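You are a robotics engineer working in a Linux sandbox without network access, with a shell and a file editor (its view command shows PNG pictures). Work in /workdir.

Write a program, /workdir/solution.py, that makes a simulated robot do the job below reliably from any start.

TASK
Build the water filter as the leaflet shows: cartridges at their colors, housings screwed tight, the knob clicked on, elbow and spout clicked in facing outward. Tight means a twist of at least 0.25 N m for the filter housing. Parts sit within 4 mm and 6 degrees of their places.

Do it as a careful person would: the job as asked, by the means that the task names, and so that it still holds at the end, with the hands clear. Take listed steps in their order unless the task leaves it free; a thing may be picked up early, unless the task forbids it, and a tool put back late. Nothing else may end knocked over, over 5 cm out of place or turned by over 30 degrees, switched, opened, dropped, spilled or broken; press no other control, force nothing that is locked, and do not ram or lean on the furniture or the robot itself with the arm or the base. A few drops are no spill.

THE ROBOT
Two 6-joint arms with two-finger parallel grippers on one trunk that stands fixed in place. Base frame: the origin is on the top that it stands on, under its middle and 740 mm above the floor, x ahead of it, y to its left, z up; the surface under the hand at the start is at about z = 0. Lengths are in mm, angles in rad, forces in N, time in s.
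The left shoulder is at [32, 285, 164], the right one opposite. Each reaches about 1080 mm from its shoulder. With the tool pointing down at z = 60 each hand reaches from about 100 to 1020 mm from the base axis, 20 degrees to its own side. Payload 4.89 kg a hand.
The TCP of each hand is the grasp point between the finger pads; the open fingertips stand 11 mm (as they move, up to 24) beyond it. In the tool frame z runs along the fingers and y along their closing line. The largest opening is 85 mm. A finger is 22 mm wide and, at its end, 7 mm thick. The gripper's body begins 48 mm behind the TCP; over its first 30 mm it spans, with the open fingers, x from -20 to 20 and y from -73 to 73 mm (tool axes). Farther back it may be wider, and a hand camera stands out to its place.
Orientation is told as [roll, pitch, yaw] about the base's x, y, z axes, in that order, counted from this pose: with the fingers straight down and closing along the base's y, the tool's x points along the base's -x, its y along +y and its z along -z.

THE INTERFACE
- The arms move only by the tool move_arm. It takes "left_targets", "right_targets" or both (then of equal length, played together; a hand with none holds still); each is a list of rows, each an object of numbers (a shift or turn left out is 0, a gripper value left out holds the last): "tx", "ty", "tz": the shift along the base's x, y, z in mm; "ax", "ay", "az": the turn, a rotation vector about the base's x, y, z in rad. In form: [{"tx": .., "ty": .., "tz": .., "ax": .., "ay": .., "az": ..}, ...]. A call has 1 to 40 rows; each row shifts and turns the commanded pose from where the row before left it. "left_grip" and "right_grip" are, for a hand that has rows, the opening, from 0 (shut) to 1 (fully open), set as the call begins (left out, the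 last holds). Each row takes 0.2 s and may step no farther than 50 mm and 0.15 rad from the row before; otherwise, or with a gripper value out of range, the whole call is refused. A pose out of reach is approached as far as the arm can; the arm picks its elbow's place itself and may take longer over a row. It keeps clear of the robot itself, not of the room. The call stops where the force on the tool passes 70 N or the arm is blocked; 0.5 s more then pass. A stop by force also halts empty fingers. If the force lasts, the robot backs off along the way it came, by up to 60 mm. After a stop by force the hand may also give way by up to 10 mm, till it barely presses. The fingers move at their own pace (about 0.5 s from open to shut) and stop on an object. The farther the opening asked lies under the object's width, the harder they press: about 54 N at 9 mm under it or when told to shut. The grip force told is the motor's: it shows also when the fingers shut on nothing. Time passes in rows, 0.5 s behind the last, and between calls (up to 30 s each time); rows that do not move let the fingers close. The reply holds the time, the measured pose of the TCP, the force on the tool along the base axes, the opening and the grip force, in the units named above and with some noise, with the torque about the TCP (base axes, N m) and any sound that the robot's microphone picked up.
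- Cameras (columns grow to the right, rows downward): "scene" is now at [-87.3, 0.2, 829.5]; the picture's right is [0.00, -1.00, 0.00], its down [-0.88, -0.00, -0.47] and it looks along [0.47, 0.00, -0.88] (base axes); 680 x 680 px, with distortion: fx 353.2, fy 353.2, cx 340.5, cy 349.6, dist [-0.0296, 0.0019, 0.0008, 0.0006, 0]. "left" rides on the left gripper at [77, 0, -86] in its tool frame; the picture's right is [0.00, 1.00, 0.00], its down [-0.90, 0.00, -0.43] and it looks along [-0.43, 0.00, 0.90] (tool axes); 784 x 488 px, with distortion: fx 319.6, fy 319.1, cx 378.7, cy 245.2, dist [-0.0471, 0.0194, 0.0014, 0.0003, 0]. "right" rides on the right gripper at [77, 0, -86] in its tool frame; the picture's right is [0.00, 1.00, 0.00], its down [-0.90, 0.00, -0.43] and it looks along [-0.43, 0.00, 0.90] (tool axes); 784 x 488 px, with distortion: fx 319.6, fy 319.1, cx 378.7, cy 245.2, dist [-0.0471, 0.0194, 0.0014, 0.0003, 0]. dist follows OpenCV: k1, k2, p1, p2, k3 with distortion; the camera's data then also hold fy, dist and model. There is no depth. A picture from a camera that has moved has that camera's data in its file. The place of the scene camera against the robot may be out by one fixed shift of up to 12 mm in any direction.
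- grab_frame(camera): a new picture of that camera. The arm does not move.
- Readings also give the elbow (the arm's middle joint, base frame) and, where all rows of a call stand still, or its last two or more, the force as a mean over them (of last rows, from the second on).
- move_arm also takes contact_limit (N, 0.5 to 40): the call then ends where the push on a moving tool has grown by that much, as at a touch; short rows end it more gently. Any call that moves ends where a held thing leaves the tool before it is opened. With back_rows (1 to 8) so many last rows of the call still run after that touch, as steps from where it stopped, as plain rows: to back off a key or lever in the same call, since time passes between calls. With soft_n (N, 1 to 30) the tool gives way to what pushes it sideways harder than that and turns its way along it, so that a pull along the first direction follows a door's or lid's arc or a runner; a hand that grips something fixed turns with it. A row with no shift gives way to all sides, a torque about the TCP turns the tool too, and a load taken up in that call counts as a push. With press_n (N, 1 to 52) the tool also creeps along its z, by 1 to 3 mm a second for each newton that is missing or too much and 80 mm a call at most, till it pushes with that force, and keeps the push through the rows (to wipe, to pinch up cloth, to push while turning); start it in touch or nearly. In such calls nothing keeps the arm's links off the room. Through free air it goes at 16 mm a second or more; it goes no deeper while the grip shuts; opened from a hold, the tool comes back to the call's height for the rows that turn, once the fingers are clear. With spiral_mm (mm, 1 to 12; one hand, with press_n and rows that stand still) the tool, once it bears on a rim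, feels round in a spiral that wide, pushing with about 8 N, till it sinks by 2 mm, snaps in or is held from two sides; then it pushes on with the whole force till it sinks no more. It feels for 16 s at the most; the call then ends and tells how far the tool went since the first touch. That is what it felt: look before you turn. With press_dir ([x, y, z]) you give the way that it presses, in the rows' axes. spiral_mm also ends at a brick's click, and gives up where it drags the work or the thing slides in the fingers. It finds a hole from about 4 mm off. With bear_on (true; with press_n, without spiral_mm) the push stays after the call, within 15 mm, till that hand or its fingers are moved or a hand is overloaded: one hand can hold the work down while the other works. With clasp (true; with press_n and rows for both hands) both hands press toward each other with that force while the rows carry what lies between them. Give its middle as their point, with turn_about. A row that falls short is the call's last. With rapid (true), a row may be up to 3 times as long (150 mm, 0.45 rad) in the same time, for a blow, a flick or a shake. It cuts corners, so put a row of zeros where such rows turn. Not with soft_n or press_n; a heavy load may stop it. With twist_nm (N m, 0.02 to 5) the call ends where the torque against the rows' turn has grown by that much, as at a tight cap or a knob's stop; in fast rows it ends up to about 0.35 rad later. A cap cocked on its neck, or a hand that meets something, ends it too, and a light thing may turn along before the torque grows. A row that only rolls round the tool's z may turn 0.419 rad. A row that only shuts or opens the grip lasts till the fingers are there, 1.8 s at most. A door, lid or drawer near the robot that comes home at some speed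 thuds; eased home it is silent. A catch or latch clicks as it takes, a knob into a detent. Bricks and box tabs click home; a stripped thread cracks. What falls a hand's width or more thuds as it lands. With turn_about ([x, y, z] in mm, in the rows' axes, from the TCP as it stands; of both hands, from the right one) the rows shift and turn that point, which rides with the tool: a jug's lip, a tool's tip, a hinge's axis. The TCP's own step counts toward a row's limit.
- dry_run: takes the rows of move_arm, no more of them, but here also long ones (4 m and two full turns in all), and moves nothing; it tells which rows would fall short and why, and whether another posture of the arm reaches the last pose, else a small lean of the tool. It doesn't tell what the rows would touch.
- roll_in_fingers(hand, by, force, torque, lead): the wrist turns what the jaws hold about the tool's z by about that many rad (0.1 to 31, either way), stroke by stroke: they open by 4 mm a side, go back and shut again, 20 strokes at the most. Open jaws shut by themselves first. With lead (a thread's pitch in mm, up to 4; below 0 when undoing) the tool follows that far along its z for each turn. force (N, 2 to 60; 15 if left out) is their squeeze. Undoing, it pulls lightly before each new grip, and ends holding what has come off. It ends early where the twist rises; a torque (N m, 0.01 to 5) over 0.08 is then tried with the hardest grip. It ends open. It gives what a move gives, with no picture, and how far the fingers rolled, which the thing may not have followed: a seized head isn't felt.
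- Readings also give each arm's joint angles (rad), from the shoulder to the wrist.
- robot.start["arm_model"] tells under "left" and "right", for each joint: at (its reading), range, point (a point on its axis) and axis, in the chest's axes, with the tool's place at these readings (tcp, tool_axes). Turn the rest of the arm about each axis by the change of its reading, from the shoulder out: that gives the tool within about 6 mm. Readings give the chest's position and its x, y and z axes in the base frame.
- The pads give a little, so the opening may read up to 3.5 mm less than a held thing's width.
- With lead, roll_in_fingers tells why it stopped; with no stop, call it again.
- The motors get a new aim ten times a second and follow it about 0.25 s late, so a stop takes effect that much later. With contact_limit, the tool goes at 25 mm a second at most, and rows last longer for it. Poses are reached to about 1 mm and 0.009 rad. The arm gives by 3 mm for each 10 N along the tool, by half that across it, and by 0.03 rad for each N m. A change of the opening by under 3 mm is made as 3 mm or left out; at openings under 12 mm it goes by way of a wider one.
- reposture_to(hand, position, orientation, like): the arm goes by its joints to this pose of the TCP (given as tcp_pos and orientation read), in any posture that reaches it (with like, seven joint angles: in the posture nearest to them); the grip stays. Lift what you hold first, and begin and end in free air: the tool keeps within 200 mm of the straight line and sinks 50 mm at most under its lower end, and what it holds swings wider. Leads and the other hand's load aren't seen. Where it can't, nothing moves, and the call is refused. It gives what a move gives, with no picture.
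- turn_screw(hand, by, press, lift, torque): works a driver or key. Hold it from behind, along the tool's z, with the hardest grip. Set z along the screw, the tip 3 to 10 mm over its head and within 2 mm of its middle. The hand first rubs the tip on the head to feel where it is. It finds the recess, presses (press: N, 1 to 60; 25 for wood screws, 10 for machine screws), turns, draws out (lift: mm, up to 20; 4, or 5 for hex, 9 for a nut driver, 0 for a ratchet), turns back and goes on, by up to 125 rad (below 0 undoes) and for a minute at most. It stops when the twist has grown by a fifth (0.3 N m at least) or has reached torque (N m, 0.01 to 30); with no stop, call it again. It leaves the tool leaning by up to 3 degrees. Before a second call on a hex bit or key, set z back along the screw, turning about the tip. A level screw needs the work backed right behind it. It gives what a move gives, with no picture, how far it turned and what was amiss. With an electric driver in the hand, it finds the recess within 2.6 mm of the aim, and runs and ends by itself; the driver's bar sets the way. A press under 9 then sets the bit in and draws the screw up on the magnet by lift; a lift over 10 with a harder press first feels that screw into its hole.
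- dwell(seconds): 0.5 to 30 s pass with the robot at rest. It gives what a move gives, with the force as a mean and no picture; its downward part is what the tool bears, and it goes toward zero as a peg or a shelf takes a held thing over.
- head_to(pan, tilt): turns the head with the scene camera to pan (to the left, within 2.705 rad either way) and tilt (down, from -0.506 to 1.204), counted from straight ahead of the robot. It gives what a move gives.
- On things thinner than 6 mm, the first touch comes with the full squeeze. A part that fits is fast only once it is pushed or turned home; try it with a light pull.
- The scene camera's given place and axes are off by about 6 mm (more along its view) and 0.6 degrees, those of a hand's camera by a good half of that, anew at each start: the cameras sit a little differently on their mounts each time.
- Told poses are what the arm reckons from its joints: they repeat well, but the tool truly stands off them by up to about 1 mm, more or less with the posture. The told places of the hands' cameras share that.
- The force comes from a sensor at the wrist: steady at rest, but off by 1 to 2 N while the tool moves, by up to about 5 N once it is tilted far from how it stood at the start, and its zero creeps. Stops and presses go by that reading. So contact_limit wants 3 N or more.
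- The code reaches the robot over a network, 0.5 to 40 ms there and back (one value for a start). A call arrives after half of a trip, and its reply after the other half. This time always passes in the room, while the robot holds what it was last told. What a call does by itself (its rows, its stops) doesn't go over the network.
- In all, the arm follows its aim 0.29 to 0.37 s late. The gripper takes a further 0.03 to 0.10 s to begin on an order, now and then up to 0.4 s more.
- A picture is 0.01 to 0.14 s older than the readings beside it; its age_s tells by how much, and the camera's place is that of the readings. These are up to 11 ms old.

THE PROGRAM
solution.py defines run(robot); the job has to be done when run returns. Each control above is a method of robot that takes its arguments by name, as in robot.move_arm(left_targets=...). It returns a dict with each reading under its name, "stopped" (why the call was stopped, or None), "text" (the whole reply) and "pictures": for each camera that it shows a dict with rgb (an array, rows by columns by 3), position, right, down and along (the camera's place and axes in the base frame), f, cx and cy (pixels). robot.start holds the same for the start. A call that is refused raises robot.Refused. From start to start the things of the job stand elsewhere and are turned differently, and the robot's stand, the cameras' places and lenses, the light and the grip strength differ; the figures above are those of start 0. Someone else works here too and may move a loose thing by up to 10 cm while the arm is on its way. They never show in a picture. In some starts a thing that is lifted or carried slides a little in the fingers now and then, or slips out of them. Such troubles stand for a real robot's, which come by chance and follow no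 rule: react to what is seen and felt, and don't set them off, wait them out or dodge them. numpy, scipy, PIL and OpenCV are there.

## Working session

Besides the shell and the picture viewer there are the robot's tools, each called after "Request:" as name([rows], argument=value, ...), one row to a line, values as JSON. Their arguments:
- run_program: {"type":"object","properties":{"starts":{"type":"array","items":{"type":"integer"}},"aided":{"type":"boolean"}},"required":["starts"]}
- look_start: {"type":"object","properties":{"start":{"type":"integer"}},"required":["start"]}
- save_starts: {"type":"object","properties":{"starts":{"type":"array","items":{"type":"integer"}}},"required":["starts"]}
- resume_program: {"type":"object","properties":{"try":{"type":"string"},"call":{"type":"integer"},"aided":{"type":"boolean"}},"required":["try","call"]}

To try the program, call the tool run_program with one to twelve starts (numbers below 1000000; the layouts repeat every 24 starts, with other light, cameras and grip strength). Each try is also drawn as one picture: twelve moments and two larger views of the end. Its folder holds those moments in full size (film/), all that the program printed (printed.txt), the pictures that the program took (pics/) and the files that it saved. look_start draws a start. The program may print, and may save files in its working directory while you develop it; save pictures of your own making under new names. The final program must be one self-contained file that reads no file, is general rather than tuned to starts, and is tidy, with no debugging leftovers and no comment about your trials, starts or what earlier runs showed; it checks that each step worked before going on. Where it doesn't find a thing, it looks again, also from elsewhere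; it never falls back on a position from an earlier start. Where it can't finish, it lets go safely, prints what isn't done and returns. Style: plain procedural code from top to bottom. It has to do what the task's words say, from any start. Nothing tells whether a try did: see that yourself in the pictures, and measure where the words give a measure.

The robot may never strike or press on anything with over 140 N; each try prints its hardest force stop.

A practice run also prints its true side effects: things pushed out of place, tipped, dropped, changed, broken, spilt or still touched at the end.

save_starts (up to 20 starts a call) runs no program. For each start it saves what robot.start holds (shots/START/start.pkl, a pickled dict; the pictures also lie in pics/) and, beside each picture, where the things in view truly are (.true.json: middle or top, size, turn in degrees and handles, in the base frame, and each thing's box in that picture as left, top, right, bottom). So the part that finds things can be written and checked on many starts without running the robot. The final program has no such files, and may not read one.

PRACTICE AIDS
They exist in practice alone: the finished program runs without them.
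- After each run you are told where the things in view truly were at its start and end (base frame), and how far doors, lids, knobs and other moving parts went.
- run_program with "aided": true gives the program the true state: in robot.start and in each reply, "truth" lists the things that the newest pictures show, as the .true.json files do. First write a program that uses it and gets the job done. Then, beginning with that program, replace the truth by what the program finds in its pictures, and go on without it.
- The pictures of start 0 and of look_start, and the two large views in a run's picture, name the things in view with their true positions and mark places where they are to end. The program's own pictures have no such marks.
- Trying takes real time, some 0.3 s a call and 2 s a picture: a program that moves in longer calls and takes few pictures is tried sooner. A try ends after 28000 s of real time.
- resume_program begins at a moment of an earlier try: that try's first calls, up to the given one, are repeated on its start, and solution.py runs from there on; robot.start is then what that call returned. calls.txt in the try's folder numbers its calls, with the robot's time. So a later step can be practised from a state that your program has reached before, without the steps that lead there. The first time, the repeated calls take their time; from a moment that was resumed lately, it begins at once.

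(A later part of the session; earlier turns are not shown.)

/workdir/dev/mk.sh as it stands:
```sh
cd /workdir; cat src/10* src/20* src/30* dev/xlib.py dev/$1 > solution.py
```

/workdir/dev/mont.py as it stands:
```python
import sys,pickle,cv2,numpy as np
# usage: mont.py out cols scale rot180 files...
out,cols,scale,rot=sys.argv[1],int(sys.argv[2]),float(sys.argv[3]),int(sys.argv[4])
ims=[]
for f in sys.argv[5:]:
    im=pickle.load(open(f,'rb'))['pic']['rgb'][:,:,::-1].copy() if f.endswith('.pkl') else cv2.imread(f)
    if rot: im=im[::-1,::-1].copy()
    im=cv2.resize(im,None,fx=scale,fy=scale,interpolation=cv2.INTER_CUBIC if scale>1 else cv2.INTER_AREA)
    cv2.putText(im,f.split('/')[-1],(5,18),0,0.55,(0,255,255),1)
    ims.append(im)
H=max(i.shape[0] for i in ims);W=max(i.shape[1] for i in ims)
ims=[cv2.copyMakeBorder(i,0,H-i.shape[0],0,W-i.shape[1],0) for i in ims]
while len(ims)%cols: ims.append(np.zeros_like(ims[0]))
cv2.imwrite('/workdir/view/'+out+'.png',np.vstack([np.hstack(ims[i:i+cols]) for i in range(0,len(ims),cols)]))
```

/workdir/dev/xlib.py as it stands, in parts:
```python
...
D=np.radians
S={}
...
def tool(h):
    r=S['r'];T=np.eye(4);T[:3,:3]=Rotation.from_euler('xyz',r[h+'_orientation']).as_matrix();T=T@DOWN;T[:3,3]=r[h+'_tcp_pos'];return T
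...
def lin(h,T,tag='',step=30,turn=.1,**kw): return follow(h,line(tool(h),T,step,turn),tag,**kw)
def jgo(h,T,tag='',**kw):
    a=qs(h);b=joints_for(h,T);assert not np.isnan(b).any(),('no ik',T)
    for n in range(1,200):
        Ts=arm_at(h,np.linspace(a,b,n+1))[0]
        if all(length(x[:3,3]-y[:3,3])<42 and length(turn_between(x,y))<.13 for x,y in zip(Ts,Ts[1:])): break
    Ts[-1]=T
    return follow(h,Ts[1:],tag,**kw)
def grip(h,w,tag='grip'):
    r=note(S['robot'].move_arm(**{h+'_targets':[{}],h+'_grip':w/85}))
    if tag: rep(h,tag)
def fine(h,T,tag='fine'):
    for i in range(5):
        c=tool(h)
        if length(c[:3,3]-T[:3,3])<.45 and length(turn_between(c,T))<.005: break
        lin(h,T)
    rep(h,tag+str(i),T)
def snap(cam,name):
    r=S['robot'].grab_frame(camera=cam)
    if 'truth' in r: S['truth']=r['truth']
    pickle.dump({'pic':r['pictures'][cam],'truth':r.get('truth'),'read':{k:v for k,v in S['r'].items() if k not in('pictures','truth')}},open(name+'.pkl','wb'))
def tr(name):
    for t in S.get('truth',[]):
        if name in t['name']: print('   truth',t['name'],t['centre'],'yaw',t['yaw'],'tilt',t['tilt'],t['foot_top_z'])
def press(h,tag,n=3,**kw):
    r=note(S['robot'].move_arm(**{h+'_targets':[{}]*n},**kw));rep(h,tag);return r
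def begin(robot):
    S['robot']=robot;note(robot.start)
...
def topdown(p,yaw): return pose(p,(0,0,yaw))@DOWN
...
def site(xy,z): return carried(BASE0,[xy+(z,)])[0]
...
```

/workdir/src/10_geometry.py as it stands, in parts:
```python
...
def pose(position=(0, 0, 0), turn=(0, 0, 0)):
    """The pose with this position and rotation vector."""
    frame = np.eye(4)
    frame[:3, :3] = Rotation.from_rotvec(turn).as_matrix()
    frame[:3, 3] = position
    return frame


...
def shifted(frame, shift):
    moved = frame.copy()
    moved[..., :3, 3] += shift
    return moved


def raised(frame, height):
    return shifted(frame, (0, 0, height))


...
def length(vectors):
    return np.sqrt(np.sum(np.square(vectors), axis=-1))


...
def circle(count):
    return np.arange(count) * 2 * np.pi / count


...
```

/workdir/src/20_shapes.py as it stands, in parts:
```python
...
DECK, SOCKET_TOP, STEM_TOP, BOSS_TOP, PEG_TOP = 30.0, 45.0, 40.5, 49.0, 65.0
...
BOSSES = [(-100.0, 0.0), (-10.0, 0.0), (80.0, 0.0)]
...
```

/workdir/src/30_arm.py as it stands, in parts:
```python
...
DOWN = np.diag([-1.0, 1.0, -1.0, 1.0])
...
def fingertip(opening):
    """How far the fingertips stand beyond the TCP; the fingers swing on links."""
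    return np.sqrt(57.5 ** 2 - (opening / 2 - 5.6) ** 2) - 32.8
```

View /workdir/view/a.png

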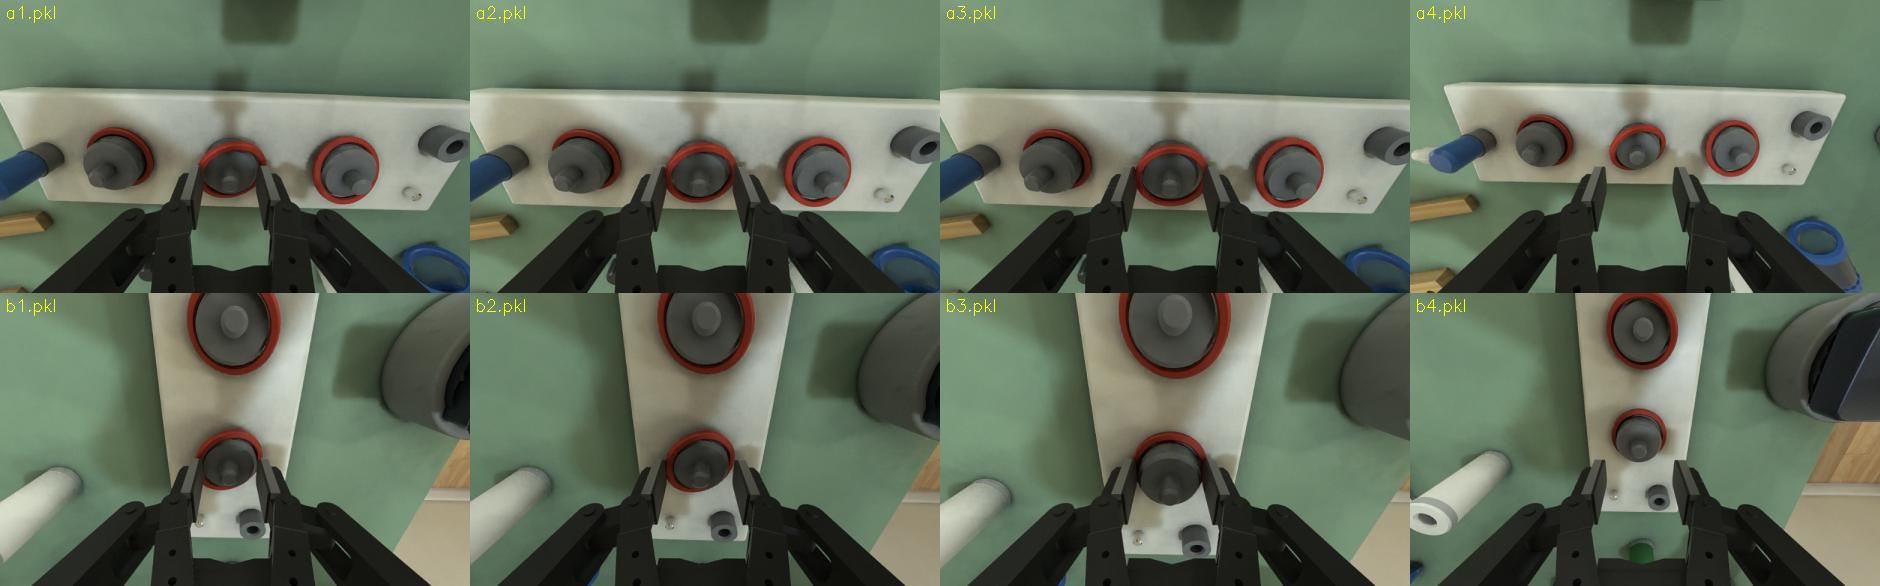

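```bash
cd /workdir; cat > dev/x3.py <<'EOF'
def run(robot):
    begin(robot);h='right'
    for k,(xy,off) in ((1,((296.3,-349.6),(2,0))),(2,((311,-432),(0,2)))):
        R=pose(xy+(12,),(0,0,D(100)))
        Hh=pose((0,-24.2,2+fingertip(7)))@DOWN
        T=R@Hh
        lin(h,raised(tool(h),30))
        jgo(h,raised(T,100),'above',grip=22)
        lin(h,raised(T,5));fine(h,T)
        grip(h,0)
        lin(h,raised(T,60),'lift');snap(h,'lift%d'%k);tr('ring')
        P=pose(site((BOSSES[k][0]+off[0],off[1]),BOSS_TOP-1.5),(0,0,D(90)))@Hh
        lin(h,raised(P,30),'over')
        lin(h,raised(P,4));lin(h,P,'low',step=1);snap(h,'low%d'%k);tr('ring')
        for a in circle(6):
            lin(h,shifted(P,(1.5*np.cos(a),1.5*np.sin(a),0)),'wig');snap(h,'w');tr('ring')
        lin(h,P,'mid');snap(h,'mid%d'%k);tr('ring')
        grip(h,12.5);snap(h,'open%d'%k);tr('ring')
        lin(h,raised(P,70),'up');snap(h,'up%d'%k);tr('ring')
EOF
sh dev/mk.sh x3.py
```

```text
(no output)
```

Request:
resume_program(try="012_start0", call=93, aided=true)

```text
start 0: the program ran to its end; ended at 137 s after 66 calls; force stops 0; side effects: none; picture: runs/016_start0/film.png
truly, at the start (base frame, mm): water filter base middle [177.0, -10.0, 33.0], turned 89.0 degrees; seal ring middle [281.0, -266.0, 15.0], turned -80.0 degrees; white filter cartridge middle [358.0, 122.0, 45.0], turned 51.0 degrees; seal ring middle [296.0, -349.0, 15.0], turned -80.0 degrees; black filter cartridge middle [404.0, 474.0, 45.0], turned -133.0 degrees; seal ring middle [311.0, -432.0, 15.0], turned -80.0 degrees; green filter cartridge middle [172.0, 278.0, 45.0], turned 60.0 degrees; filter housing middle [364.0, 258.0, 28.0], turned 39.0 degrees; filter housing middle [272.0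, 393.0, 28.0], turned 173.0 degrees; filter housing middle [604.0, 307.0, 28.0], turned -35.0 degrees; inlet elbow middle [432.0, -217.0, 9.0], turned -32.0 degrees; flow knob middle [354.0, -124.0, 11.0], turned -126.0 degrees; filter spout middle [533.0, -439.0, 10.0], turned -20.0 degrees; water filter leaflet middle [594.0, 10.0, 133.0], turned -87.0 degrees; spout holder middle [457.0, -389.0, 11.0], turned -79.0 degrees
truly, at the end (base frame, mm): water filter base middle [176.0, -10.0, 33.0], turned 89.0 degrees; seal ring middle [174.0, -110.0, 33.0], turned -90.0 degrees; white filter cartridge middle [358.0, 122.0, 45.0], turned 51.0 degrees; seal ring middle [298.0, -354.0, 15.0], turned -56.0 degrees; black filter cartridge middle [404.0, 474.0, 45.0], turned -133.0 degrees; seal ring middle [313.0, -432.0, 15.0], turned -80.0 degrees; green filter cartridge middle [172.0, 278.0, 45.0], turned 60.0 degrees; filter housing middle [364.0, 258.0, 28.0], turned 39.0 degrees; filter housing middle [272.0, 393.0, 28.0], turned 173.0 degrees; filter housing middle [604.0, 307.0, 28.0], turned -35.0 degrees; inlet elbow middle [173.0, -181.0, 55.0], turned 87.0 degrees; flow knob middle [354.0, -124.0, 11.0], turned -126.0 degrees; water filter leaflet middle [594.0, 10.0, 133.0], turned -87.0 degrees
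 -90.0 tilt 0 [30.0, 35.0]
   truth seal ring [298.0, -354.0, 15.0] yaw -56.0 tilt 0 [12.0, 17.0]
   truth seal ring [313.0, -432.0, 15.0] yaw -80.0 tilt 0 [12.0, 17.0]
over t 125.9 [201.7  69.2 103.7] ('err', array([ 0.66, -0.62, -0.46]), array([-0.17, -0.11, -0.22])) F [0.1, -0.9, -0.1] M [0.13, 0.0, -0.01] w 0.0 43.6  
low t 128.3 [201.2  70.1  73.7] ('err', array([ 0.16,  0.28, -0.46]), array([ 0.4 ,  0.11, -0.22])) F [-0.1, 0.0, 1.3] M [0.02, -0.02, -0.01] w 0.0 43.3  
   truth seal ring [175.0, -110.0, 33.0] yaw -90.0 tilt 0 [30.0, 35.0]
wig t 129.2 [203.1  69.9  74.5] ('err', array([0.56, 0.08, 0.34]), array([-0.23,  0.11,  0.3 ])) F [-0.3, -0.1, -0.3] M [0.04, -0.03, 0.0] w 0.0 43.5  
   truth seal ring [175.0, -110.0, 33.0] yaw -90.0 tilt 0 [30.0, 35.0]
wig t 130.0 [201.3  70.9  74.4] ('err', array([-0.49, -0.22,  0.24]), array([-0.23,  0.11, -0.1 ])) F [0.0, -0.1, -0.8] M [0.02, 0.0, 0.0] w 0.0 43.2  
   truth seal ring [175.0, -110.0, 33.0] yaw -90.0 tilt 0 [30.0, 35.0]
wig t 130.9 [201.1  71.2  73.9] ('err', array([ 0.81,  0.08, -0.26]), array([-0.11,  0.  , -0.22])) F [1.4, -0.4, 1.3] M [0.05, 0.02, -0.01] w 0.0 43.3  
   truth seal ring [175.0, -110.0, 33.0] yaw -90.0 tilt 0 [30.0, 35.0]
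wig t 131.8 [198.8  70.3  74.1] ('err', array([-0.74,  0.48, -0.06]), array([0.4, 0. , 0.3])) F [0.2, 0.1, -0.6] M [0.01, 0.02, -0.02] w 0.0 43.1  
   truth seal ring [175.0, -110.0, 33.0] yaw -90.0 tilt 0 [30.0, 35.0]
wig t 132.6 [200.9  68.   73.9] ('err', array([ 0.61, -0.52, -0.26]), array([-0.11,  0.11,  0.3 ])) F [0.3, 0.8, -0.4] M [-0.11, 0.03, -0.01] w 0.0 42.9  
   truth seal ring [175.0, -110.0, 33.0] yaw -90.0 tilt 0 [30.0, 35.0]
wig t 133.5 [200.9  68.8  75. ] ('err', array([-0.89,  0.28,  0.84]), array([-0.17, -0.52, -0.22])) F [-0.7, 0.2, -0.4] M [-0.02, -0.1, -0.01] w 0.0 42.7  
   truth seal ring [175.0, -110.0, 33.0] yaw -90.0 tilt 0 [30.0, 35.0]
mid t 134.3 [201.1  70.2  73.9] ('err', array([ 0.06,  0.38, -0.26]), array([-0.17,  0.11, -0.22])) F [-0.2, 0.6, 0.1] M [-0.09, -0.04, 0.0] w 0.0 43.2  
   truth seal ring [175.0, -110.0, 33.0] yaw -90.0 tilt 0 [30.0, 35.0]
grip t 135.4 [202.   70.4  75. ]  F [3.0, -0.2, 1.5] M [0.01, -0.06, 0.0] w 12.8 0.1  
   truth seal ring [174.0, -110.0, 33.0] yaw -90.0 tilt 0 [30.0, 35.0]
up t 136.7 [200.7  68.9 143. ] ('err', array([-0.34, -0.92, -1.16]), array([-0.29,  0.29,  0.3 ])) F [0.1, -0.1, -0.8] M [0.01, 0.0, -0.01] w 12.8 0.0  
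   truth seal ring [174.0, -110.0, 33.0] yaw -90.0 tilt 0 [30.0, 35.0]
```

```bash
cd /workdir; d=$(ls -d runs/* | tail -1); echo $d; cut -c1-200 $d/printed.txt | grep -v '175.0, -110' | grep -v '311.0, -432.0, 15'; tail -2 $d/calls.txt; python dev/mont.py a 3 0.8 0 $d/{low,mid,open}1.pkl $d/{low,mid,open}2.pkl
```

```text
runs/016_start0
above t 88.0 [ 320.3 -345.2  138.8] ('err', array([0.17, 0.2 , 0.14]), array([ 0.2 , -0.14, -0.42])) F [0.1, 1.1, -0.8] M [-0.15, 0.02, 0.0] w 22.0 0.2  
fine4 t 93.5 [ 320.8 -345.4   38. ] ('err', array([ 0.67, -0.  , -0.66]), array([0.08, 0.19, 0.1 ])) F [0.1, 0.0, -0.4] M [0.0, 0.03, -0.01] w 22.0 0.1  
grip t 94.6 [ 320.8 -345.3   38. ]  F [0.3, -0.1, -0.5] M [0.03, 0.05, -0.01] w 0.0 43.2  
lift t 95.8 [ 319.5 -345.2   99.8] ('err', array([-0.63,  0.2 ,  1.14]), array([ 0.07, -0.39,  0.1 ])) F [-0.4, 0.0, -1.3] M [0.01, -0.06, -0.01] w 0.0 43.1  
   truth seal ring [298.0, -354.0, 15.0] yaw -56.0 tilt 0 [12.0, 17.0]
over t 98.9 [201.6 -17.4 103.6] ('err', array([ 0.25,  0.8 , -0.56]), array([ 0.23, -0.11,  0.18])) F [0.0, 0.3, 0.4] M [-0.02, -0.02, -0.01] w 0.0 43.3  
low t 101.3 [201.3 -18.4  74.2] ('err', array([-0.05, -0.2 ,  0.04]), array([0.4 , 0.4 , 0.18])) F [0.3, 0.3, -0.2] M [-0.01, 0.06, 0.0] w 0.0 42.7  
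wig t 102.2 [202.8 -18.2  74.3] ('err', array([-0.05, -0.  ,  0.14]), array([-0.23, -0.17, -0.33])) F [-0.4, 0.2, -0.5] M [-0.02, -0.05, -0.01] w 0.0 43.0  
wig t 103.0 [201.7 -17.2  74. ] ('err', array([-0.4 , -0.3 , -0.16]), array([-0.17, -0.23,  0.18])) F [-0.8, 0.2, -1.0] M [-0.02, -0.12, 0.0] w 0.0 43.1  
wig t 103.9 [200.6 -16.4  74.2] ('err', array([0.  , 0.5 , 0.04]), array([0.29, 0.29, 0.18])) F [0.1, 0.3, -0.2] M [-0.02, 0.01, 0.0] w 0.0 43.3  
wig t 104.8 [199.6 -18.2  74.6] ('err', array([-0.25, -0.  ,  0.44]), array([-0.23, -0.23, -0.33])) F [-0.2, 0.0, -0.4] M [0.01, -0.02, 0.01] w 0.0 43.0  
wig t 105.6 [201.7 -19.1  74.3] ('err', array([1.1 , 0.4 , 0.14]), array([0.29, 0.17, 0.07])) F [0.3, 0.9, -0.9] M [-0.12, 0.04, -0.01] w 0.0 42.9  
wig t 106.5 [201.6 -20.   73.2] ('err', array([-0.5 , -0.5 , -0.96]), array([-0.23,  0.17,  0.07])) F [-0.4, 0.5, -0.4] M [-0.06, -0.04, 0.0] w 0.0 42.9  
mid t 107.4 [201.5 -18.   74.4] ('err', array([0.15, 0.2 , 0.24]), array([-0.17, -0.29,  0.13])) F [1.0, 0.4, -0.6] M [-0.05, 0.11, -0.02] w 0.0 43.0  
grip t 108.4 [202.1 -17.7  75.2]  F [3.1, -0.6, 1.1] M [-0.01, 0.01, 0.01] w 12.8 0.1  
up t 109.7 [199.4 -18.5 143.9] ('err', array([-1.95, -0.3 , -0.26]), array([-0.17,  0.11,  0.13])) F [0.0, 0.5, -0.7] M [-0.07, 0.02, -0.02] w 12.8 0.2  
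above t 114.0 [ 334.  -427.8  138.3] ('err', array([-0.83, -0.  , -0.36]), array([-0.12,  0.04, -0.31])) F [0.6, 1.0, -0.1] M [-0.14, 0.09, 0.0] w 22.0 0.0  
fine4 t 119.5 [ 334.4 -427.9   38.8] ('err', array([-0.43, -0.1 ,  0.14]), array([-0.02,  0.11,  0.21])) F [-0.3, 0.1, 0.0] M [0.0, -0.03, 0.0] w 22.0 0.1  
grip t 120.6 [ 334.4 -427.9   38.8]  F [-0.4, 0.3, -0.1] M [-0.04, -0.06, 0.0] w 0.0 43.6  
lift t 121.6 [ 335.  -427.6   98.2] ('err', array([ 0.17,  0.2 , -0.46]), array([ 0.05, -0.28,  0.21])) F [0.7, -0.3, -1.1] M [0.06, 0.1, -0.01] w 0.0 43.4  
   truth seal ring [298.0, -354.0, 15.0] yaw -56.0 tilt 0 [12.0, 17.0]
   truth seal ring [313.0, -432.0, 15.0] yaw -80.0 tilt 0 [12.0, 17.0]
over t 125.9 [201.7  69.2 103.7] ('err', array([ 0.66, -0.62, -0.46]), array([-0.17, -0.11, -0.22])) F [0.1, -0.9, -0.1] M [0.13, 0.0, -0.01] w 0.0 43.6  
low t 128.3 [201.2  70.1  73.7] ('err', array([ 0.16,  0.28, -0.46]), array([ 0.4 ,  0.11, -0.22])) F [-0.1, 0.0, 1.3] M [0.02, -0.02, -0.01] w 0.0 43.3  
wig t 129.2 [203.1  69.9  74.5] ('err', array([0.56, 0.08, 0.34]), array([-0.23,  0.11,  0.3 ])) F [-0.3, -0.1, -0.3] M [0.04, -0.03, 0.0] w 0.0 43.5  
wig t 130.0 [201.3  70.9  74.4] ('err', array([-0.49, -0.22,  0.24]), array([-0.23,  0.11, -0.1 ])) F [0.0, -0.1, -0.8] M [0.02, 0.0, 0.0] w 0.0 43.2  
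wig t 130.9 [201.1  71.2  73.9] ('err', array([ 0.81,  0.08, -0.26]), array([-0.11,  0.  , -0.22])) F [1.4, -0.4, 1.3] M [0.05, 0.02, -0.01] w 0.0 43.3  
wig t 131.8 [198.8  70.3  74.1] ('err', array([-0.74,  0.48, -0.06]), array([0.4, 0. , 0.3])) F [0.2, 0.1, -0.6] M [0.01, 0.02, -0.02] w 0.0 43.1  
wig t 132.6 [200.9  68.   73.9] ('err', array([ 0.61, -0.52, -0.26]), array([-0.11,  0.11,  0.3 ])) F [0.3, 0.8, -0.4] M [-0.11, 0.03, -0.01] w 0.0 42.9  
wig t 133.5 [200.9  68.8  75. ] ('err', array([-0.89,  0.28,  0.84]), array([-0.17, -0.52, -0.22])) F [-0.7, 0.2, -0.4] M [-0.02, -0.1, -0.01] w 0.0 42.7  
mid t 134.3 [201.1  70.2  73.9] ('err', array([ 0.06,  0.38, -0.26]), array([-0.17,  0.11, -0.22])) F [-0.2, 0.6, 0.1] M [-0.09, -0.04, 0.0] w 0.0 43.2  
grip t 135.4 [202.   70.4  75. ]  F [3.0, -0.2, 1.5] M [0.01, -0.06, 0.0] w 12.8 0.1  
   truth seal ring [174.0, -110.0, 33.0] yaw -90.0 tilt 0 [30.0, 35.0]
up t 136.7 [200.7  68.9 143. ] ('err', array([-0.34, -0.92, -1.16]), array([-0.29,  0.29,  0.3 ])) F [0.1, -0.1, -0.8] M [0.01, 0.0, -0.01] w 12.8 0.0  
   truth seal ring [174.0, -110.0, 33.0] yaw -90.0 tilt 0 [30.0, 35.0]
158 136.7 s move_arm
159 136.7 s grab_frame
```

View /workdir/view/a.png

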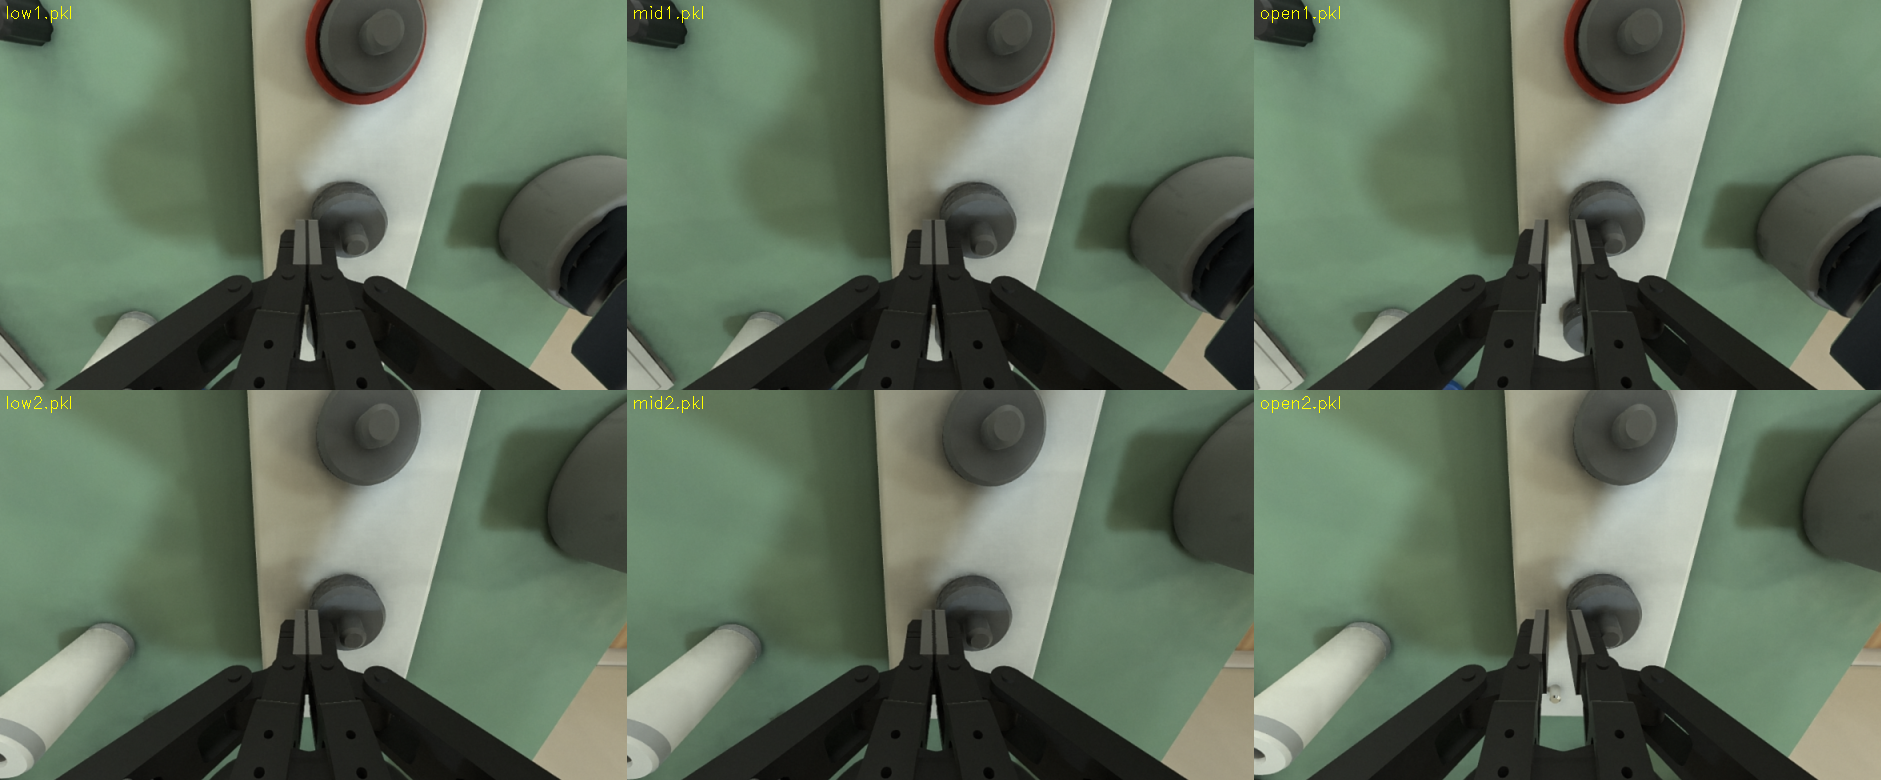

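```bash
cd /workdir
cat > dev/x3.py <<'EOF'
def run(robot):
    begin(robot);h='right'
    for k,(xy,hz) in ((1,((296.3,-349.6),60)),(2,((311,-432),54))):
        R=pose(xy+(12,),(0,0,D(100)))
        Hh=pose((0,-23.3,0.2+fingertip(7)))@DOWN
        T=R@Hh
        lin(h,raised(tool(h),30))
        jgo(h,raised(T,100),'above',grip=20)
        lin(h,raised(T,3));lin(h,raised(T,-3),'touch',step=.5,contact_limit=3)
        grip(h,0)
        lin(h,raised(T,60),'lift');snap(h,'lift%d'%k);tr('ring')
        P=pose(site(BOSSES[k],hz),(0,0,D(90)))@Hh
        lin(h,raised(P,30),'over')
        lin(h,raised(P,4));fine(h,P);snap(h,'low%d'%k);tr('ring')
        grip(h,12.5);snap(h,'open%d'%k);tr('ring')
        lin(h,raised(P,70),'up')
    jgo(h,topdown((420,-330,300),0),'park')
    h='left'
    for k,xy,yaw in ((0,(358.6,122.2),0),(1,(404,474),0),(2,(172,278),-60)):
        Hh=pose((0,0,90-30+fingertip(37)))@DOWN
        T=pose(xy+(0,),(0,0,D(yaw)))@Hh
        jgo(h,raised(T,150),'above',grip=56);snap(h,'cabove%d'%k)
        lin(h,T,'at');grip(h,27)
        if S['r'][h+'_gripper_width']<30: break
        lin(h,raised(T,150),'lift');snap(h,'clift%d'%k)
        P=pose(site(BOSSES[k],PEG_TOP),(0,0,D(-90)))@Hh
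        jgo(h,raised(P,90),'over');lin(h,raised(P,4));fine(h,raised(P,3));snap(h,'cover%d'%k)
        lin(h,raised(P,-22),'down',step=2,contact_limit=8);press(h,'still');snap(h,'cdown%d'%k);tr('cartridge')
        if k==0:
            press(h,'press',press_n=20);snap(h,'x');tr('white')
        grip(h,50);lin(h,raised(P,90));snap(h,'cup%d'%k);tr('cartridge')
EOF
sh dev/mk.sh x3.py
```

```text
(no output)
```

Request:
resume_program(try="012_start0", call=93, aided=true)

```text
start 0: the program ran to its end; ended at 180 s after 78 calls; force stops 0; side effects: none; picture: runs/017_start0/film.png
truly, at the start (base frame, mm): water filter base middle [177.0, -10.0, 33.0], turned 89.0 degrees; seal ring middle [281.0, -266.0, 15.0], turned -80.0 degrees; white filter cartridge middle [358.0, 122.0, 45.0], turned 51.0 degrees; seal ring middle [296.0, -349.0, 15.0], turned -80.0 degrees; black filter cartridge middle [404.0, 474.0, 45.0], turned -133.0 degrees; seal ring middle [311.0, -432.0, 15.0], turned -80.0 degrees; green filter cartridge middle [172.0, 278.0, 45.0], turned 60.0 degrees; filter housing middle [364.0, 258.0, 28.0], turned 39.0 degrees; filter housing middle [272.0, 393.0, 28.0], turned 173.0 degrees; filter housing middle [604.0, 307.0, 28.0], turned -35.0 degrees; inlet elbow middle [432.0, -217.0, 9.0], turned -32.0 degrees; flow knob middle [354.0, -124.0, 11.0], turned -126.0 degrees; filter spout middle [533.0, -439.0, 10.0], turned -20.0 degrees; water filter leaflet middle [594.0, 10.0, 133.0], turned -87.0 degrees; spout holder middle [457.0, -389.0, 11.0], turned -79.0 degrees
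truly, at the end (base frame, mm): water filter base middle [177.0, -10.0, 33.0], turned 89.0 degrees; seal ring middle [175.0, -110.0, 33.0], turned -90.0 degrees; white filter cartridge middle [176.0, -111.0, 95.0], turned -39.0 degrees; seal ring middle [300.0, -349.0, 15.0], turned -79.0 degrees; black filter cartridge middle [177.0, -21.0, 95.0], turned 136.0 degrees; seal ring middle [179.0, 70.0, 33.0], turned -87.0 degrees; green filter cartridge middle [190.0, 285.0, 45.0], turned 47.0 degrees; filter housing middle [364.0, 258.0, 28.0], turned 39.0 degrees; filter housing middle [272.0, 393.0, 28.0], turned 173.0 degrees; filter housing middle [604.0, 307.0, 28.0], turned -35.0 degrees; inlet elbow middle [173.0, -181.0, 55.0], turned 87.0 degrees; flow knob middle [354.0, -124.0, 11.0], turned -126.0 degrees; filter spout middle [533.0, -439.0, 10.0], turned -20.0 degrees; spout holder middle [457.0, -389.0, 11.0], turned -79.0 degrees; seal rest middle [300.0, -349.0, 6.0], turned -79.0 degrees; water filter leaflet middle [594.0, 10.0, 133.0], turned -87.0 degrees
, -0.4] M [0.09, -0.01, -0.03] w 36.0 47.8  ['the left upper arm leant on something, up to 47 N', 'hardest press of base, trunk or arm so far: 69 N', 'stops so far: 1']
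over t 163.5 [177.3 -20.1 238.2] ('err', array([ 0.19,  0.1 , -0.03]), array([-0.17,  0.11, -0.07])) F [1.0, 0.3, -0.3] M [-0.06, 0.15, -0.01] w 36.0 47.9  ['hardest press of base, trunk or arm so far: 69 N', 'stops so far: 1']
fine4 t 168.9 [177.7 -20.5 151.1] ('err', array([ 0.59, -0.3 , -0.13]), array([ 0.17,  0.11, -0.01])) F [0.8, 0.0, -0.2] M [0.0, 0.11, 0.01] w 36.0 48.0  ['hardest press of base, trunk or arm so far: 69 N', 'stops so far: 1']
down t 171.5 [177.3 -20.4 137.7] ('err', array([ 0.19, -0.2 , 11.47]), array([ 0.4 , -0.  , -0.01])) F [-0.3, -0.5, 1.5] M [0.13, -0.01, 0.02] w 36.0 47.9 stopped in row 10 (left hand): the force on the tool changed by as much as  ['hardest press of base, trunk or arm so far: 69 N', 'stops so far: 1']
still t 172.7 [177.2 -20.2 137.8]  F [-0.4, -0.2, 1.6] M [0.14, -0.05, 0.02] w 36.0 47.7  ['hardest press of base, trunk or arm so far: 69 N', 'stops so far: 1']
   truth white filter cartridge [176.0, -111.0, 95.0] yaw -39.0 tilt 0 [50.0, 140.0]
   truth black filter cartridge [177.0, -20.0, 95.0] yaw 136.0 tilt 0 [50.0, 140.0]
   truth green filter cartridge [190.0, 285.0, 45.0] yaw 47.0 tilt 0 [0.0, 90.0]
grip t 173.8 [177.2 -20.2 137.8]  F [-0.4, -0.5, 1.2] M [0.06, -0.05, 0.02] w 50.0 0.0  ['hardest press of base, trunk or arm so far: 69 N', 'stops so far: 1']
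   truth white filter cartridge [176.0, -111.0, 95.0] yaw -39.0 tilt 0 [50.0, 140.0]
   truth black filter cartridge [177.0, -21.0, 95.0] yaw 136.0 tilt 0 [50.0, 140.0]
   truth green filter cartridge [190.0, 285.0, 45.0] yaw 47.0 tilt 0 [0.0, 90.0]
above t 178.3 [172.1 277.4 232.5] ('err', array([ 0.1 , -0.6 , -0.73]), array([-0.26, -0.35, -0.39])) F [0.2, -0.6, 1.0] M [0.1, 0.02, -0.01] w 56.0 0.0  ['hardest press of base, trunk or arm so far: 69 N', 'stops so far: 1']
at t 179.3 [172.5 278.5 204.2] ('err', array([  0.5 ,   0.5 , 120.97]), array([-0.09, -0.19,  0.07])) F [0.4, -0.1, 0.2] M [0.01, 0.06, 0.01] w 56.0 0.0  ["left hand out of reach, approached as far as the arm can: row 2 (row 2: the arm would meet the robot's body; short by 30.0 mm and 0.0 rad)", 'hardest press of base, trunk or arm so far: 69 N', 'stops so far: 1']
grip t 180.4 [172.5 278.5 204.1]  F [0.1, -0.3, 0.2] M [0.04, 0.02, 0.01] w 26.8 0.2  ['hardest press of base, trunk or arm so far: 69 N', 'stops so far: 1']
```

```bash
cd /workdir; d=$(ls -d runs/* | tail -1); echo $d; cut -c1-240 $d/printed.txt | grep -v '175.0, -110' | grep -v '311.0, -432.0, 15'; tail -2 $d/calls.txt; python dev/mont.py a 3 0.8 0 $d/c{above,over,up}0.pkl $d/c{above,over,up}1.pkl
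```

```text
runs/017_start0
above t 88.0 [ 319.6 -345.8  137.7] ('err', array([ 0.35, -0.25,  0.84]), array([ 0.17,  0.03, -0.19])) F [-0.4, 1.1, -0.6] M [-0.14, -0.05, 0.0] w 20.0 0.2  
touch t 91.5 [ 318.9 -346.    36.1] ('err', array([-0.35, -0.45,  2.24]), array([ 0.09,  0.13, -0.13])) F [0.7, 0.0, 0.8] M [0.0, 0.08, 0.02] w 20.0 0.2 stopped in row 8 (right hand): the force on the tool changed by as much as  
grip t 92.6 [ 318.9 -345.9   36. ]  F [-0.6, 0.0, -0.4] M [0.01, -0.08, 0.0] w 0.0 43.4  
lift t 93.8 [ 318.7 -345.2   97.2] ('err', array([-0.55,  0.35,  0.34]), array([ 0.07, -0.4 , -0.13])) F [-0.1, 0.3, -0.6] M [-0.03, -0.03, -0.01] w 0.0 43.0  
   truth seal ring [298.0, -350.0, 15.0] yaw -79.0 tilt 0 [12.0, 17.0]
   truth seal ring [314.0, -432.0, 15.0] yaw -80.0 tilt 0 [12.0, 17.0]
over t 97.0 [199.9 -20.2 115. ] ('err', array([-0.51, -0.  ,  0.14]), array([ 0.12, -0.11,  0.58])) F [0.4, -0.3, -1.5] M [0.05, 0.04, -0.02] w 0.0 43.2  
fine4 t 102.0 [201.1 -20.3  84. ] ('err', array([ 0.69, -0.1 , -0.86]), array([ 0.23,  0.4 , -0.45])) F [0.1, 0.8, 0.1] M [-0.1, 0.03, 0.01] w 0.0 42.5  
grip t 103.1 [201.1 -20.3  83.9]  F [0.1, 0.4, -0.3] M [-0.04, 0.01, 0.01] w 12.8 0.0  
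up t 104.3 [200.3 -20.3 155.9] ('err', array([-0.11, -0.1 ,  1.04]), array([-0.23, -0.11,  0.13])) F [0.4, 0.5, -0.9] M [-0.06, 0.06, -0.03] w 12.8 0.0  
above t 108.6 [ 333.9 -427.9  136.7] ('err', array([-0.05,  0.05, -0.16]), array([ 0.33, -0.23,  0.1 ])) F [0.2, -0.4, 0.7] M [0.08, 0.03, -0.02] w 20.0 0.0  
touch t 112.7 [ 333.7 -428.4   36.1] ('err', array([-0.25, -0.45,  2.24]), array([-0.28, -0.05,  0.1 ])) F [-0.5, -0.2, 0.5] M [0.04, -0.06, 0.0] w 20.0 0.0 stopped in row 11 (right hand): the force on the tool changed by as much as 
grip t 113.7 [ 333.7 -428.3   36.3]  F [0.3, 0.6, 1.2] M [-0.01, 0.01, -0.01] w 7.2 53.9  
lift t 115.0 [ 334.4 -427.3   96.7] ('err', array([ 0.45,  0.65, -0.16]), array([0.18, 0.32, 0.1 ])) F [0.0, 0.2, -1.3] M [0.0, 0.01, -0.02] w 7.2 54.4  
   truth seal ring [300.0, -349.0, 15.0] yaw -79.0 tilt 0 [12.0, 17.0]
   truth seal ring [311.0, -431.0, 75.0] yaw -81.0 tilt 1 [72.0, 78.0]
over t 119.2 [202.8  69.3 109.1] ('err', array([ 0.66, -0.49,  0.24]), array([-0.29, -0.29,  0.07])) F [0.2, -0.8, -0.1] M [0.14, 0.03, 0.01] w 7.2 53.5  
fine4 t 124.2 [201.6  69.3  78.8] ('err', array([-0.54, -0.49, -0.06]), array([ 0.23, -0.29,  0.07])) F [-0.6, 0.0, -0.8] M [0.01, -0.08, -0.01] w 7.2 53.6  
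   truth seal ring [178.0, 69.0, 57.0] yaw -90.0 tilt 1 [54.0, 60.0]
grip t 125.2 [203.   69.7  79.3]  F [2.3, 0.1, -0.3] M [-0.06, -0.05, -0.01] w 12.8 0.1  
   truth seal ring [179.0, 70.0, 33.0] yaw -87.0 tilt 0 [30.0, 35.0]
up t 126.5 [201.1  69.6 148.8] ('err', array([-1.04, -0.19, -0.06]), array([0.29, 0.11, 0.13])) F [0.5, 0.2, -0.1] M [-0.01, 0.08, -0.02] w 12.8 0.1  
park t 130.2 [ 420.4 -329.4  300.3] ('err', array([0.4, 0.6, 0.3]), array([-0.17,  0.  ,  0.  ])) F [-0.1, 0.3, -1.1] M [-0.04, -0.02, 0.0] w 12.8 0.1  
above t 132.0 [358.7 122.8 233.2] ('err', array([ 0.1 ,  0.6 , -0.03]), array([ 0.  , -0.11,  0.  ])) F [0.3, -0.3, 1.0] M [0.06, 0.06, 0.0] w 56.4 0.1  
at t 133.7 [358.5 121.6  83.1] ('err', array([-0.1 , -0.6 , -0.13]), array([0.  , 0.11, 0.  ])) F [0.2, 0.3, 0.9] M [-0.05, 0.04, 0.0] w 56.4 0.0  
grip t 135.3 [358.5 121.6  83.5]  F [0.4, -0.5, 0.2] M [0.06, 0.07, 0.0] w 36.4 53.2  
lift t 136.9 [358.3 122.1 233. ] ('err', array([-0.3 , -0.1 , -0.23]), array([0., 0., 0.])) F [0.0, -0.1, -0.4] M [0.01, 0.01, -0.03] w 36.4 52.9  
over t 140.2 [ 175.7 -110.3  238.3] ('err', array([ 0.32, -0.12,  0.07]), array([ 0.23, -0.17, -0.13])) F [0.3, 0.3, 0.0] M [-0.06, 0.04, 0.0] w 36.4 52.7  
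fine0 t 141.4 [ 175.7 -110.4  151.1] ('err', array([ 0.32, -0.22, -0.13]), array([-0.11,  0.  , -0.01])) F [-0.3, -1.0, 0.3] M [0.11, -0.04, 0.01] w 36.4 53.1  
down t 144.6 [ 175.6 -110.6  133.3] ('err', array([ 0.22, -0.42,  7.07]), array([-0.11,  0.  , -0.01])) F [0.2, -0.7, 1.3] M [0.06, -0.01, 0.0] w 36.4 53.3 stopped in row 13 (left hand): the force on the tool changed by as much as  
still t 145.8 [ 175.6 -110.5  133.3]  F [0.2, -0.6, 1.2] M [0.05, 0.02, 0.0] w 36.4 52.4  
   truth white filter cartridge [176.0, -111.0, 95.0] yaw -39.0 tilt 0 [50.0, 140.0]
   truth black filter cartridge [404.0, 474.0, 45.0] yaw -133.0 tilt 0 [0.0, 90.0]
   truth green filter cartridge [172.0, 278.0, 45.0] yaw 60.0 tilt 0 [0.0, 90.0]
press t 147.1 [ 175.7 -110.7  133.2]  F [-3.2, 4.3, 21.0] M [0.28, -0.12, -0.04] w 36.4 53.2  
   truth white filter cartridge [176.0, -111.0, 95.0] yaw -39.0 tilt 0 [50.0, 140.0]
grip t 148.6 [ 175.6 -110.7  133.2]  F [-0.2, -0.4, 0.7] M [0.04, -0.04, 0.0] w 50.0 0.0  
   truth white filter cartridge [176.0, -111.0, 95.0] yaw -39.0 tilt 0 [50.0, 140.0]
   truth black filter cartridge [404.0, 474.0, 45.0] yaw -133.0 tilt 0 [0.0, 90.0]
   truth green filter cartridge [172.0, 278.0, 45.0] yaw 60.0 tilt 0 [0.0, 90.0]
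above t 154.9 [403.9 473.5 232.9] ('err', array([-0.1 , -0.5 , -0.33]), array([-0.4 ,  0.34,  0.29])) F [1.0, -1.0, 0.5] M [0.13, 0.12, -0.04] w 56.0 0.1  
at t 156.8 [404.4 473.9  87.5] ('err', array([ 0.4 , -0.1 ,  4.27]), array([-0.17,  0.57,  0.29])) F [0.7, 0.0, 1.4] M [0.0, 0.11, -0.01] w 56.0 0.0 stopped in row 5 (left hand): the arm was blocked (upper arm on something o ['the left uppe
grip t 157.8 [404.3 473.9  87.9]  F [0.0, -0.9, 2.6] M [0.08, 0.09, -0.02] w 36.0 48.0  ['the left upper arm leant on something, up to 50 N', 'hardest press of base, trunk or arm so far: 69 N', 'stops so far: 1']
lift t 159.4 [403.1 473.8 232.7] ('err', array([-0.9 , -0.2 , -0.53]), array([-0.  ,  0.29,  0.29])) F [-0.1, -0.7, -0.4] M [0.09, -0.01, -0.03] w 36.0 47.8  ['the left upper arm leant on something, up to 47 N', 'hardest press of base, trun
over t 163.5 [177.3 -20.1 238.2] ('err', array([ 0.19,  0.1 , -0.03]), array([-0.17,  0.11, -0.07])) F [1.0, 0.3, -0.3] M [-0.06, 0.15, -0.01] w 36.0 47.9  ['hardest press of base, trunk or arm so far: 69 N', 'stops so far: 1']
fine4 t 168.9 [177.7 -20.5 151.1] ('err', array([ 0.59, -0.3 , -0.13]), array([ 0.17,  0.11, -0.01])) F [0.8, 0.0, -0.2] M [0.0, 0.11, 0.01] w 36.0 48.0  ['hardest press of base, trunk or arm so far: 69 N', 'stops so far: 1']
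down t 171.5 [177.3 -20.4 137.7] ('err', array([ 0.19, -0.2 , 11.47]), array([ 0.4 , -0.  , -0.01])) F [-0.3, -0.5, 1.5] M [0.13, -0.01, 0.02] w 36.0 47.9 stopped in row 10 (left hand): the force on the tool changed by as much as  ['hardest
still t 172.7 [177.2 -20.2 137.8]  F [-0.4, -0.2, 1.6] M [0.14, -0.05, 0.02] w 36.0 47.7  ['hardest press of base, trunk or arm so far: 69 N', 'stops so far: 1']
   truth white filter cartridge [176.0, -111.0, 95.0] yaw -39.0 tilt 0 [50.0, 140.0]
   truth black filter cartridge [177.0, -20.0, 95.0] yaw 136.0 tilt 0 [50.0, 140.0]
   truth green filter cartridge [190.0, 285.0, 45.0] yaw 47.0 tilt 0 [0.0, 90.0]
grip t 173.8 [177.2 -20.2 137.8]  F [-0.4, -0.5, 1.2] M [0.06, -0.05, 0.02] w 50.0 0.0  ['hardest press of base, trunk or arm so far: 69 N', 'stops so far: 1']
   truth white filter cartridge [176.0, -111.0, 95.0] yaw -39.0 tilt 0 [50.0, 140.0]
   truth black filter cartridge [177.0, -21.0, 95.0] yaw 136.0 tilt 0 [50.0, 140.0]
   truth green filter cartridge [190.0, 285.0, 45.0] yaw 47.0 tilt 0 [0.0, 90.0]
above t 178.3 [172.1 277.4 232.5] ('err', array([ 0.1 , -0.6 , -0.73]), array([-0.26, -0.35, -0.39])) F [0.2, -0.6, 1.0] M [0.1, 0.02, -0.01] w 56.0 0.0  ['hardest press of base, trunk or arm so far: 69 N', 'stops so far: 1']
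at t 179.3 [172.5 278.5 204.2] ('err', array([  0.5 ,   0.5 , 120.97]), array([-0.09, -0.19,  0.07])) F [0.4, -0.1, 0.2] M [0.01, 0.06, 0.01] w 56.0 0.0  ["left hand out of reach, approached as far as the arm can: row 2 (row 2: the arm woul
grip t 180.4 [172.5 278.5 204.1]  F [0.1, -0.3, 0.2] M [0.04, 0.02, 0.01] w 26.8 0.2  ['hardest press of base, trunk or arm so far: 69 N', 'stops so far: 1']
170 179.3 s move_arm
171 180.4 s move_arm
```

View /workdir/view/a.png

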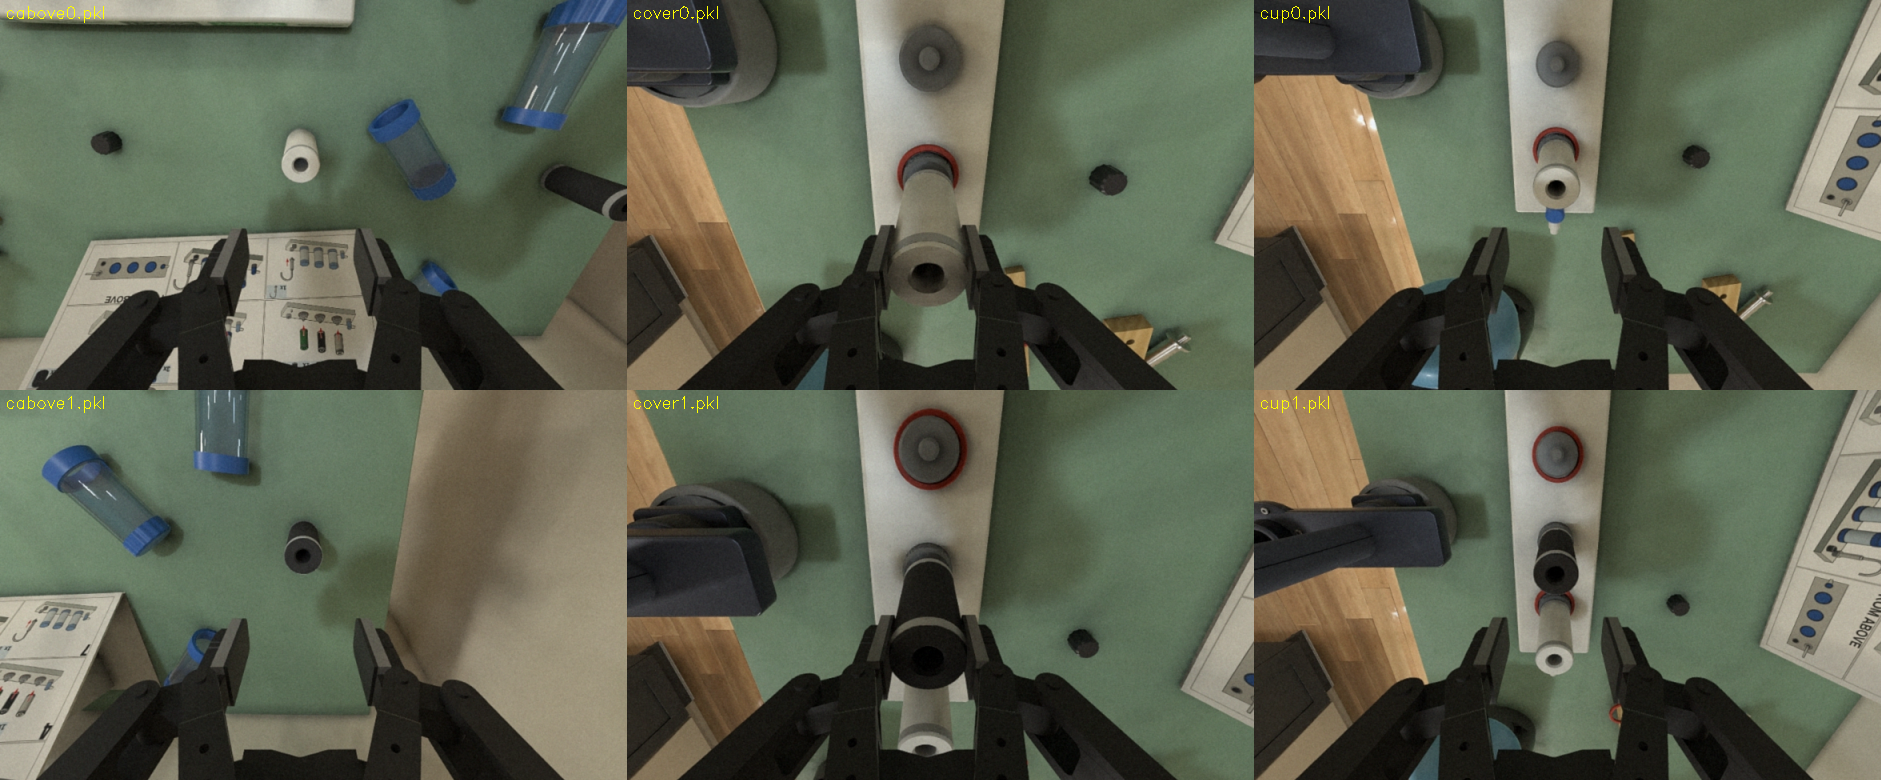

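```bash
cd /workdir
cat > dev/x3.py <<'EOF'
def where(near):
    return min((np.array(t['centre']) for t in S['truth'] if 'ring' in t['name']),key=lambda c:length(c[:2]-near))
def run(robot):
    begin(robot);h='right'
    xy=np.array((296.3,-349.6))
    lin(h,raised(tool(h),30))
    for k,(z,w0,w1,yaw,rad) in enumerate(((0.7,20,0,100,23.3),(0.7,20,0,100,23.3),(0.7,14,0,100,23.3),(0.7,20,4,100,23.3),(0.7,20,0,100,25),(0.7,20,0,100,21),(0.7,20,0,55,23.3),(0.7,20,0,10,23.3),(1.5,20,4,100,23.3),(1.5,14,4,100,23.3))):
        R=pose(tuple(xy)+(12,),(0,0,D(yaw)))
        T=R@pose((0,-rad,z+fingertip(7)))@DOWN
        jgo(h,raised(T,20),grip=w0)
        lin(h,raised(T,3));lin(h,T,'at')
        grip(h,w1);snap(h,'s%d'%k);tr('ring')
        grip(h,20,'');lin(h,raised(T,20));snap(h,'x');xy=where(xy)[:2];print(k,xy)
EOF
sh dev/mk.sh x3.py
```

```text
(no output)
```

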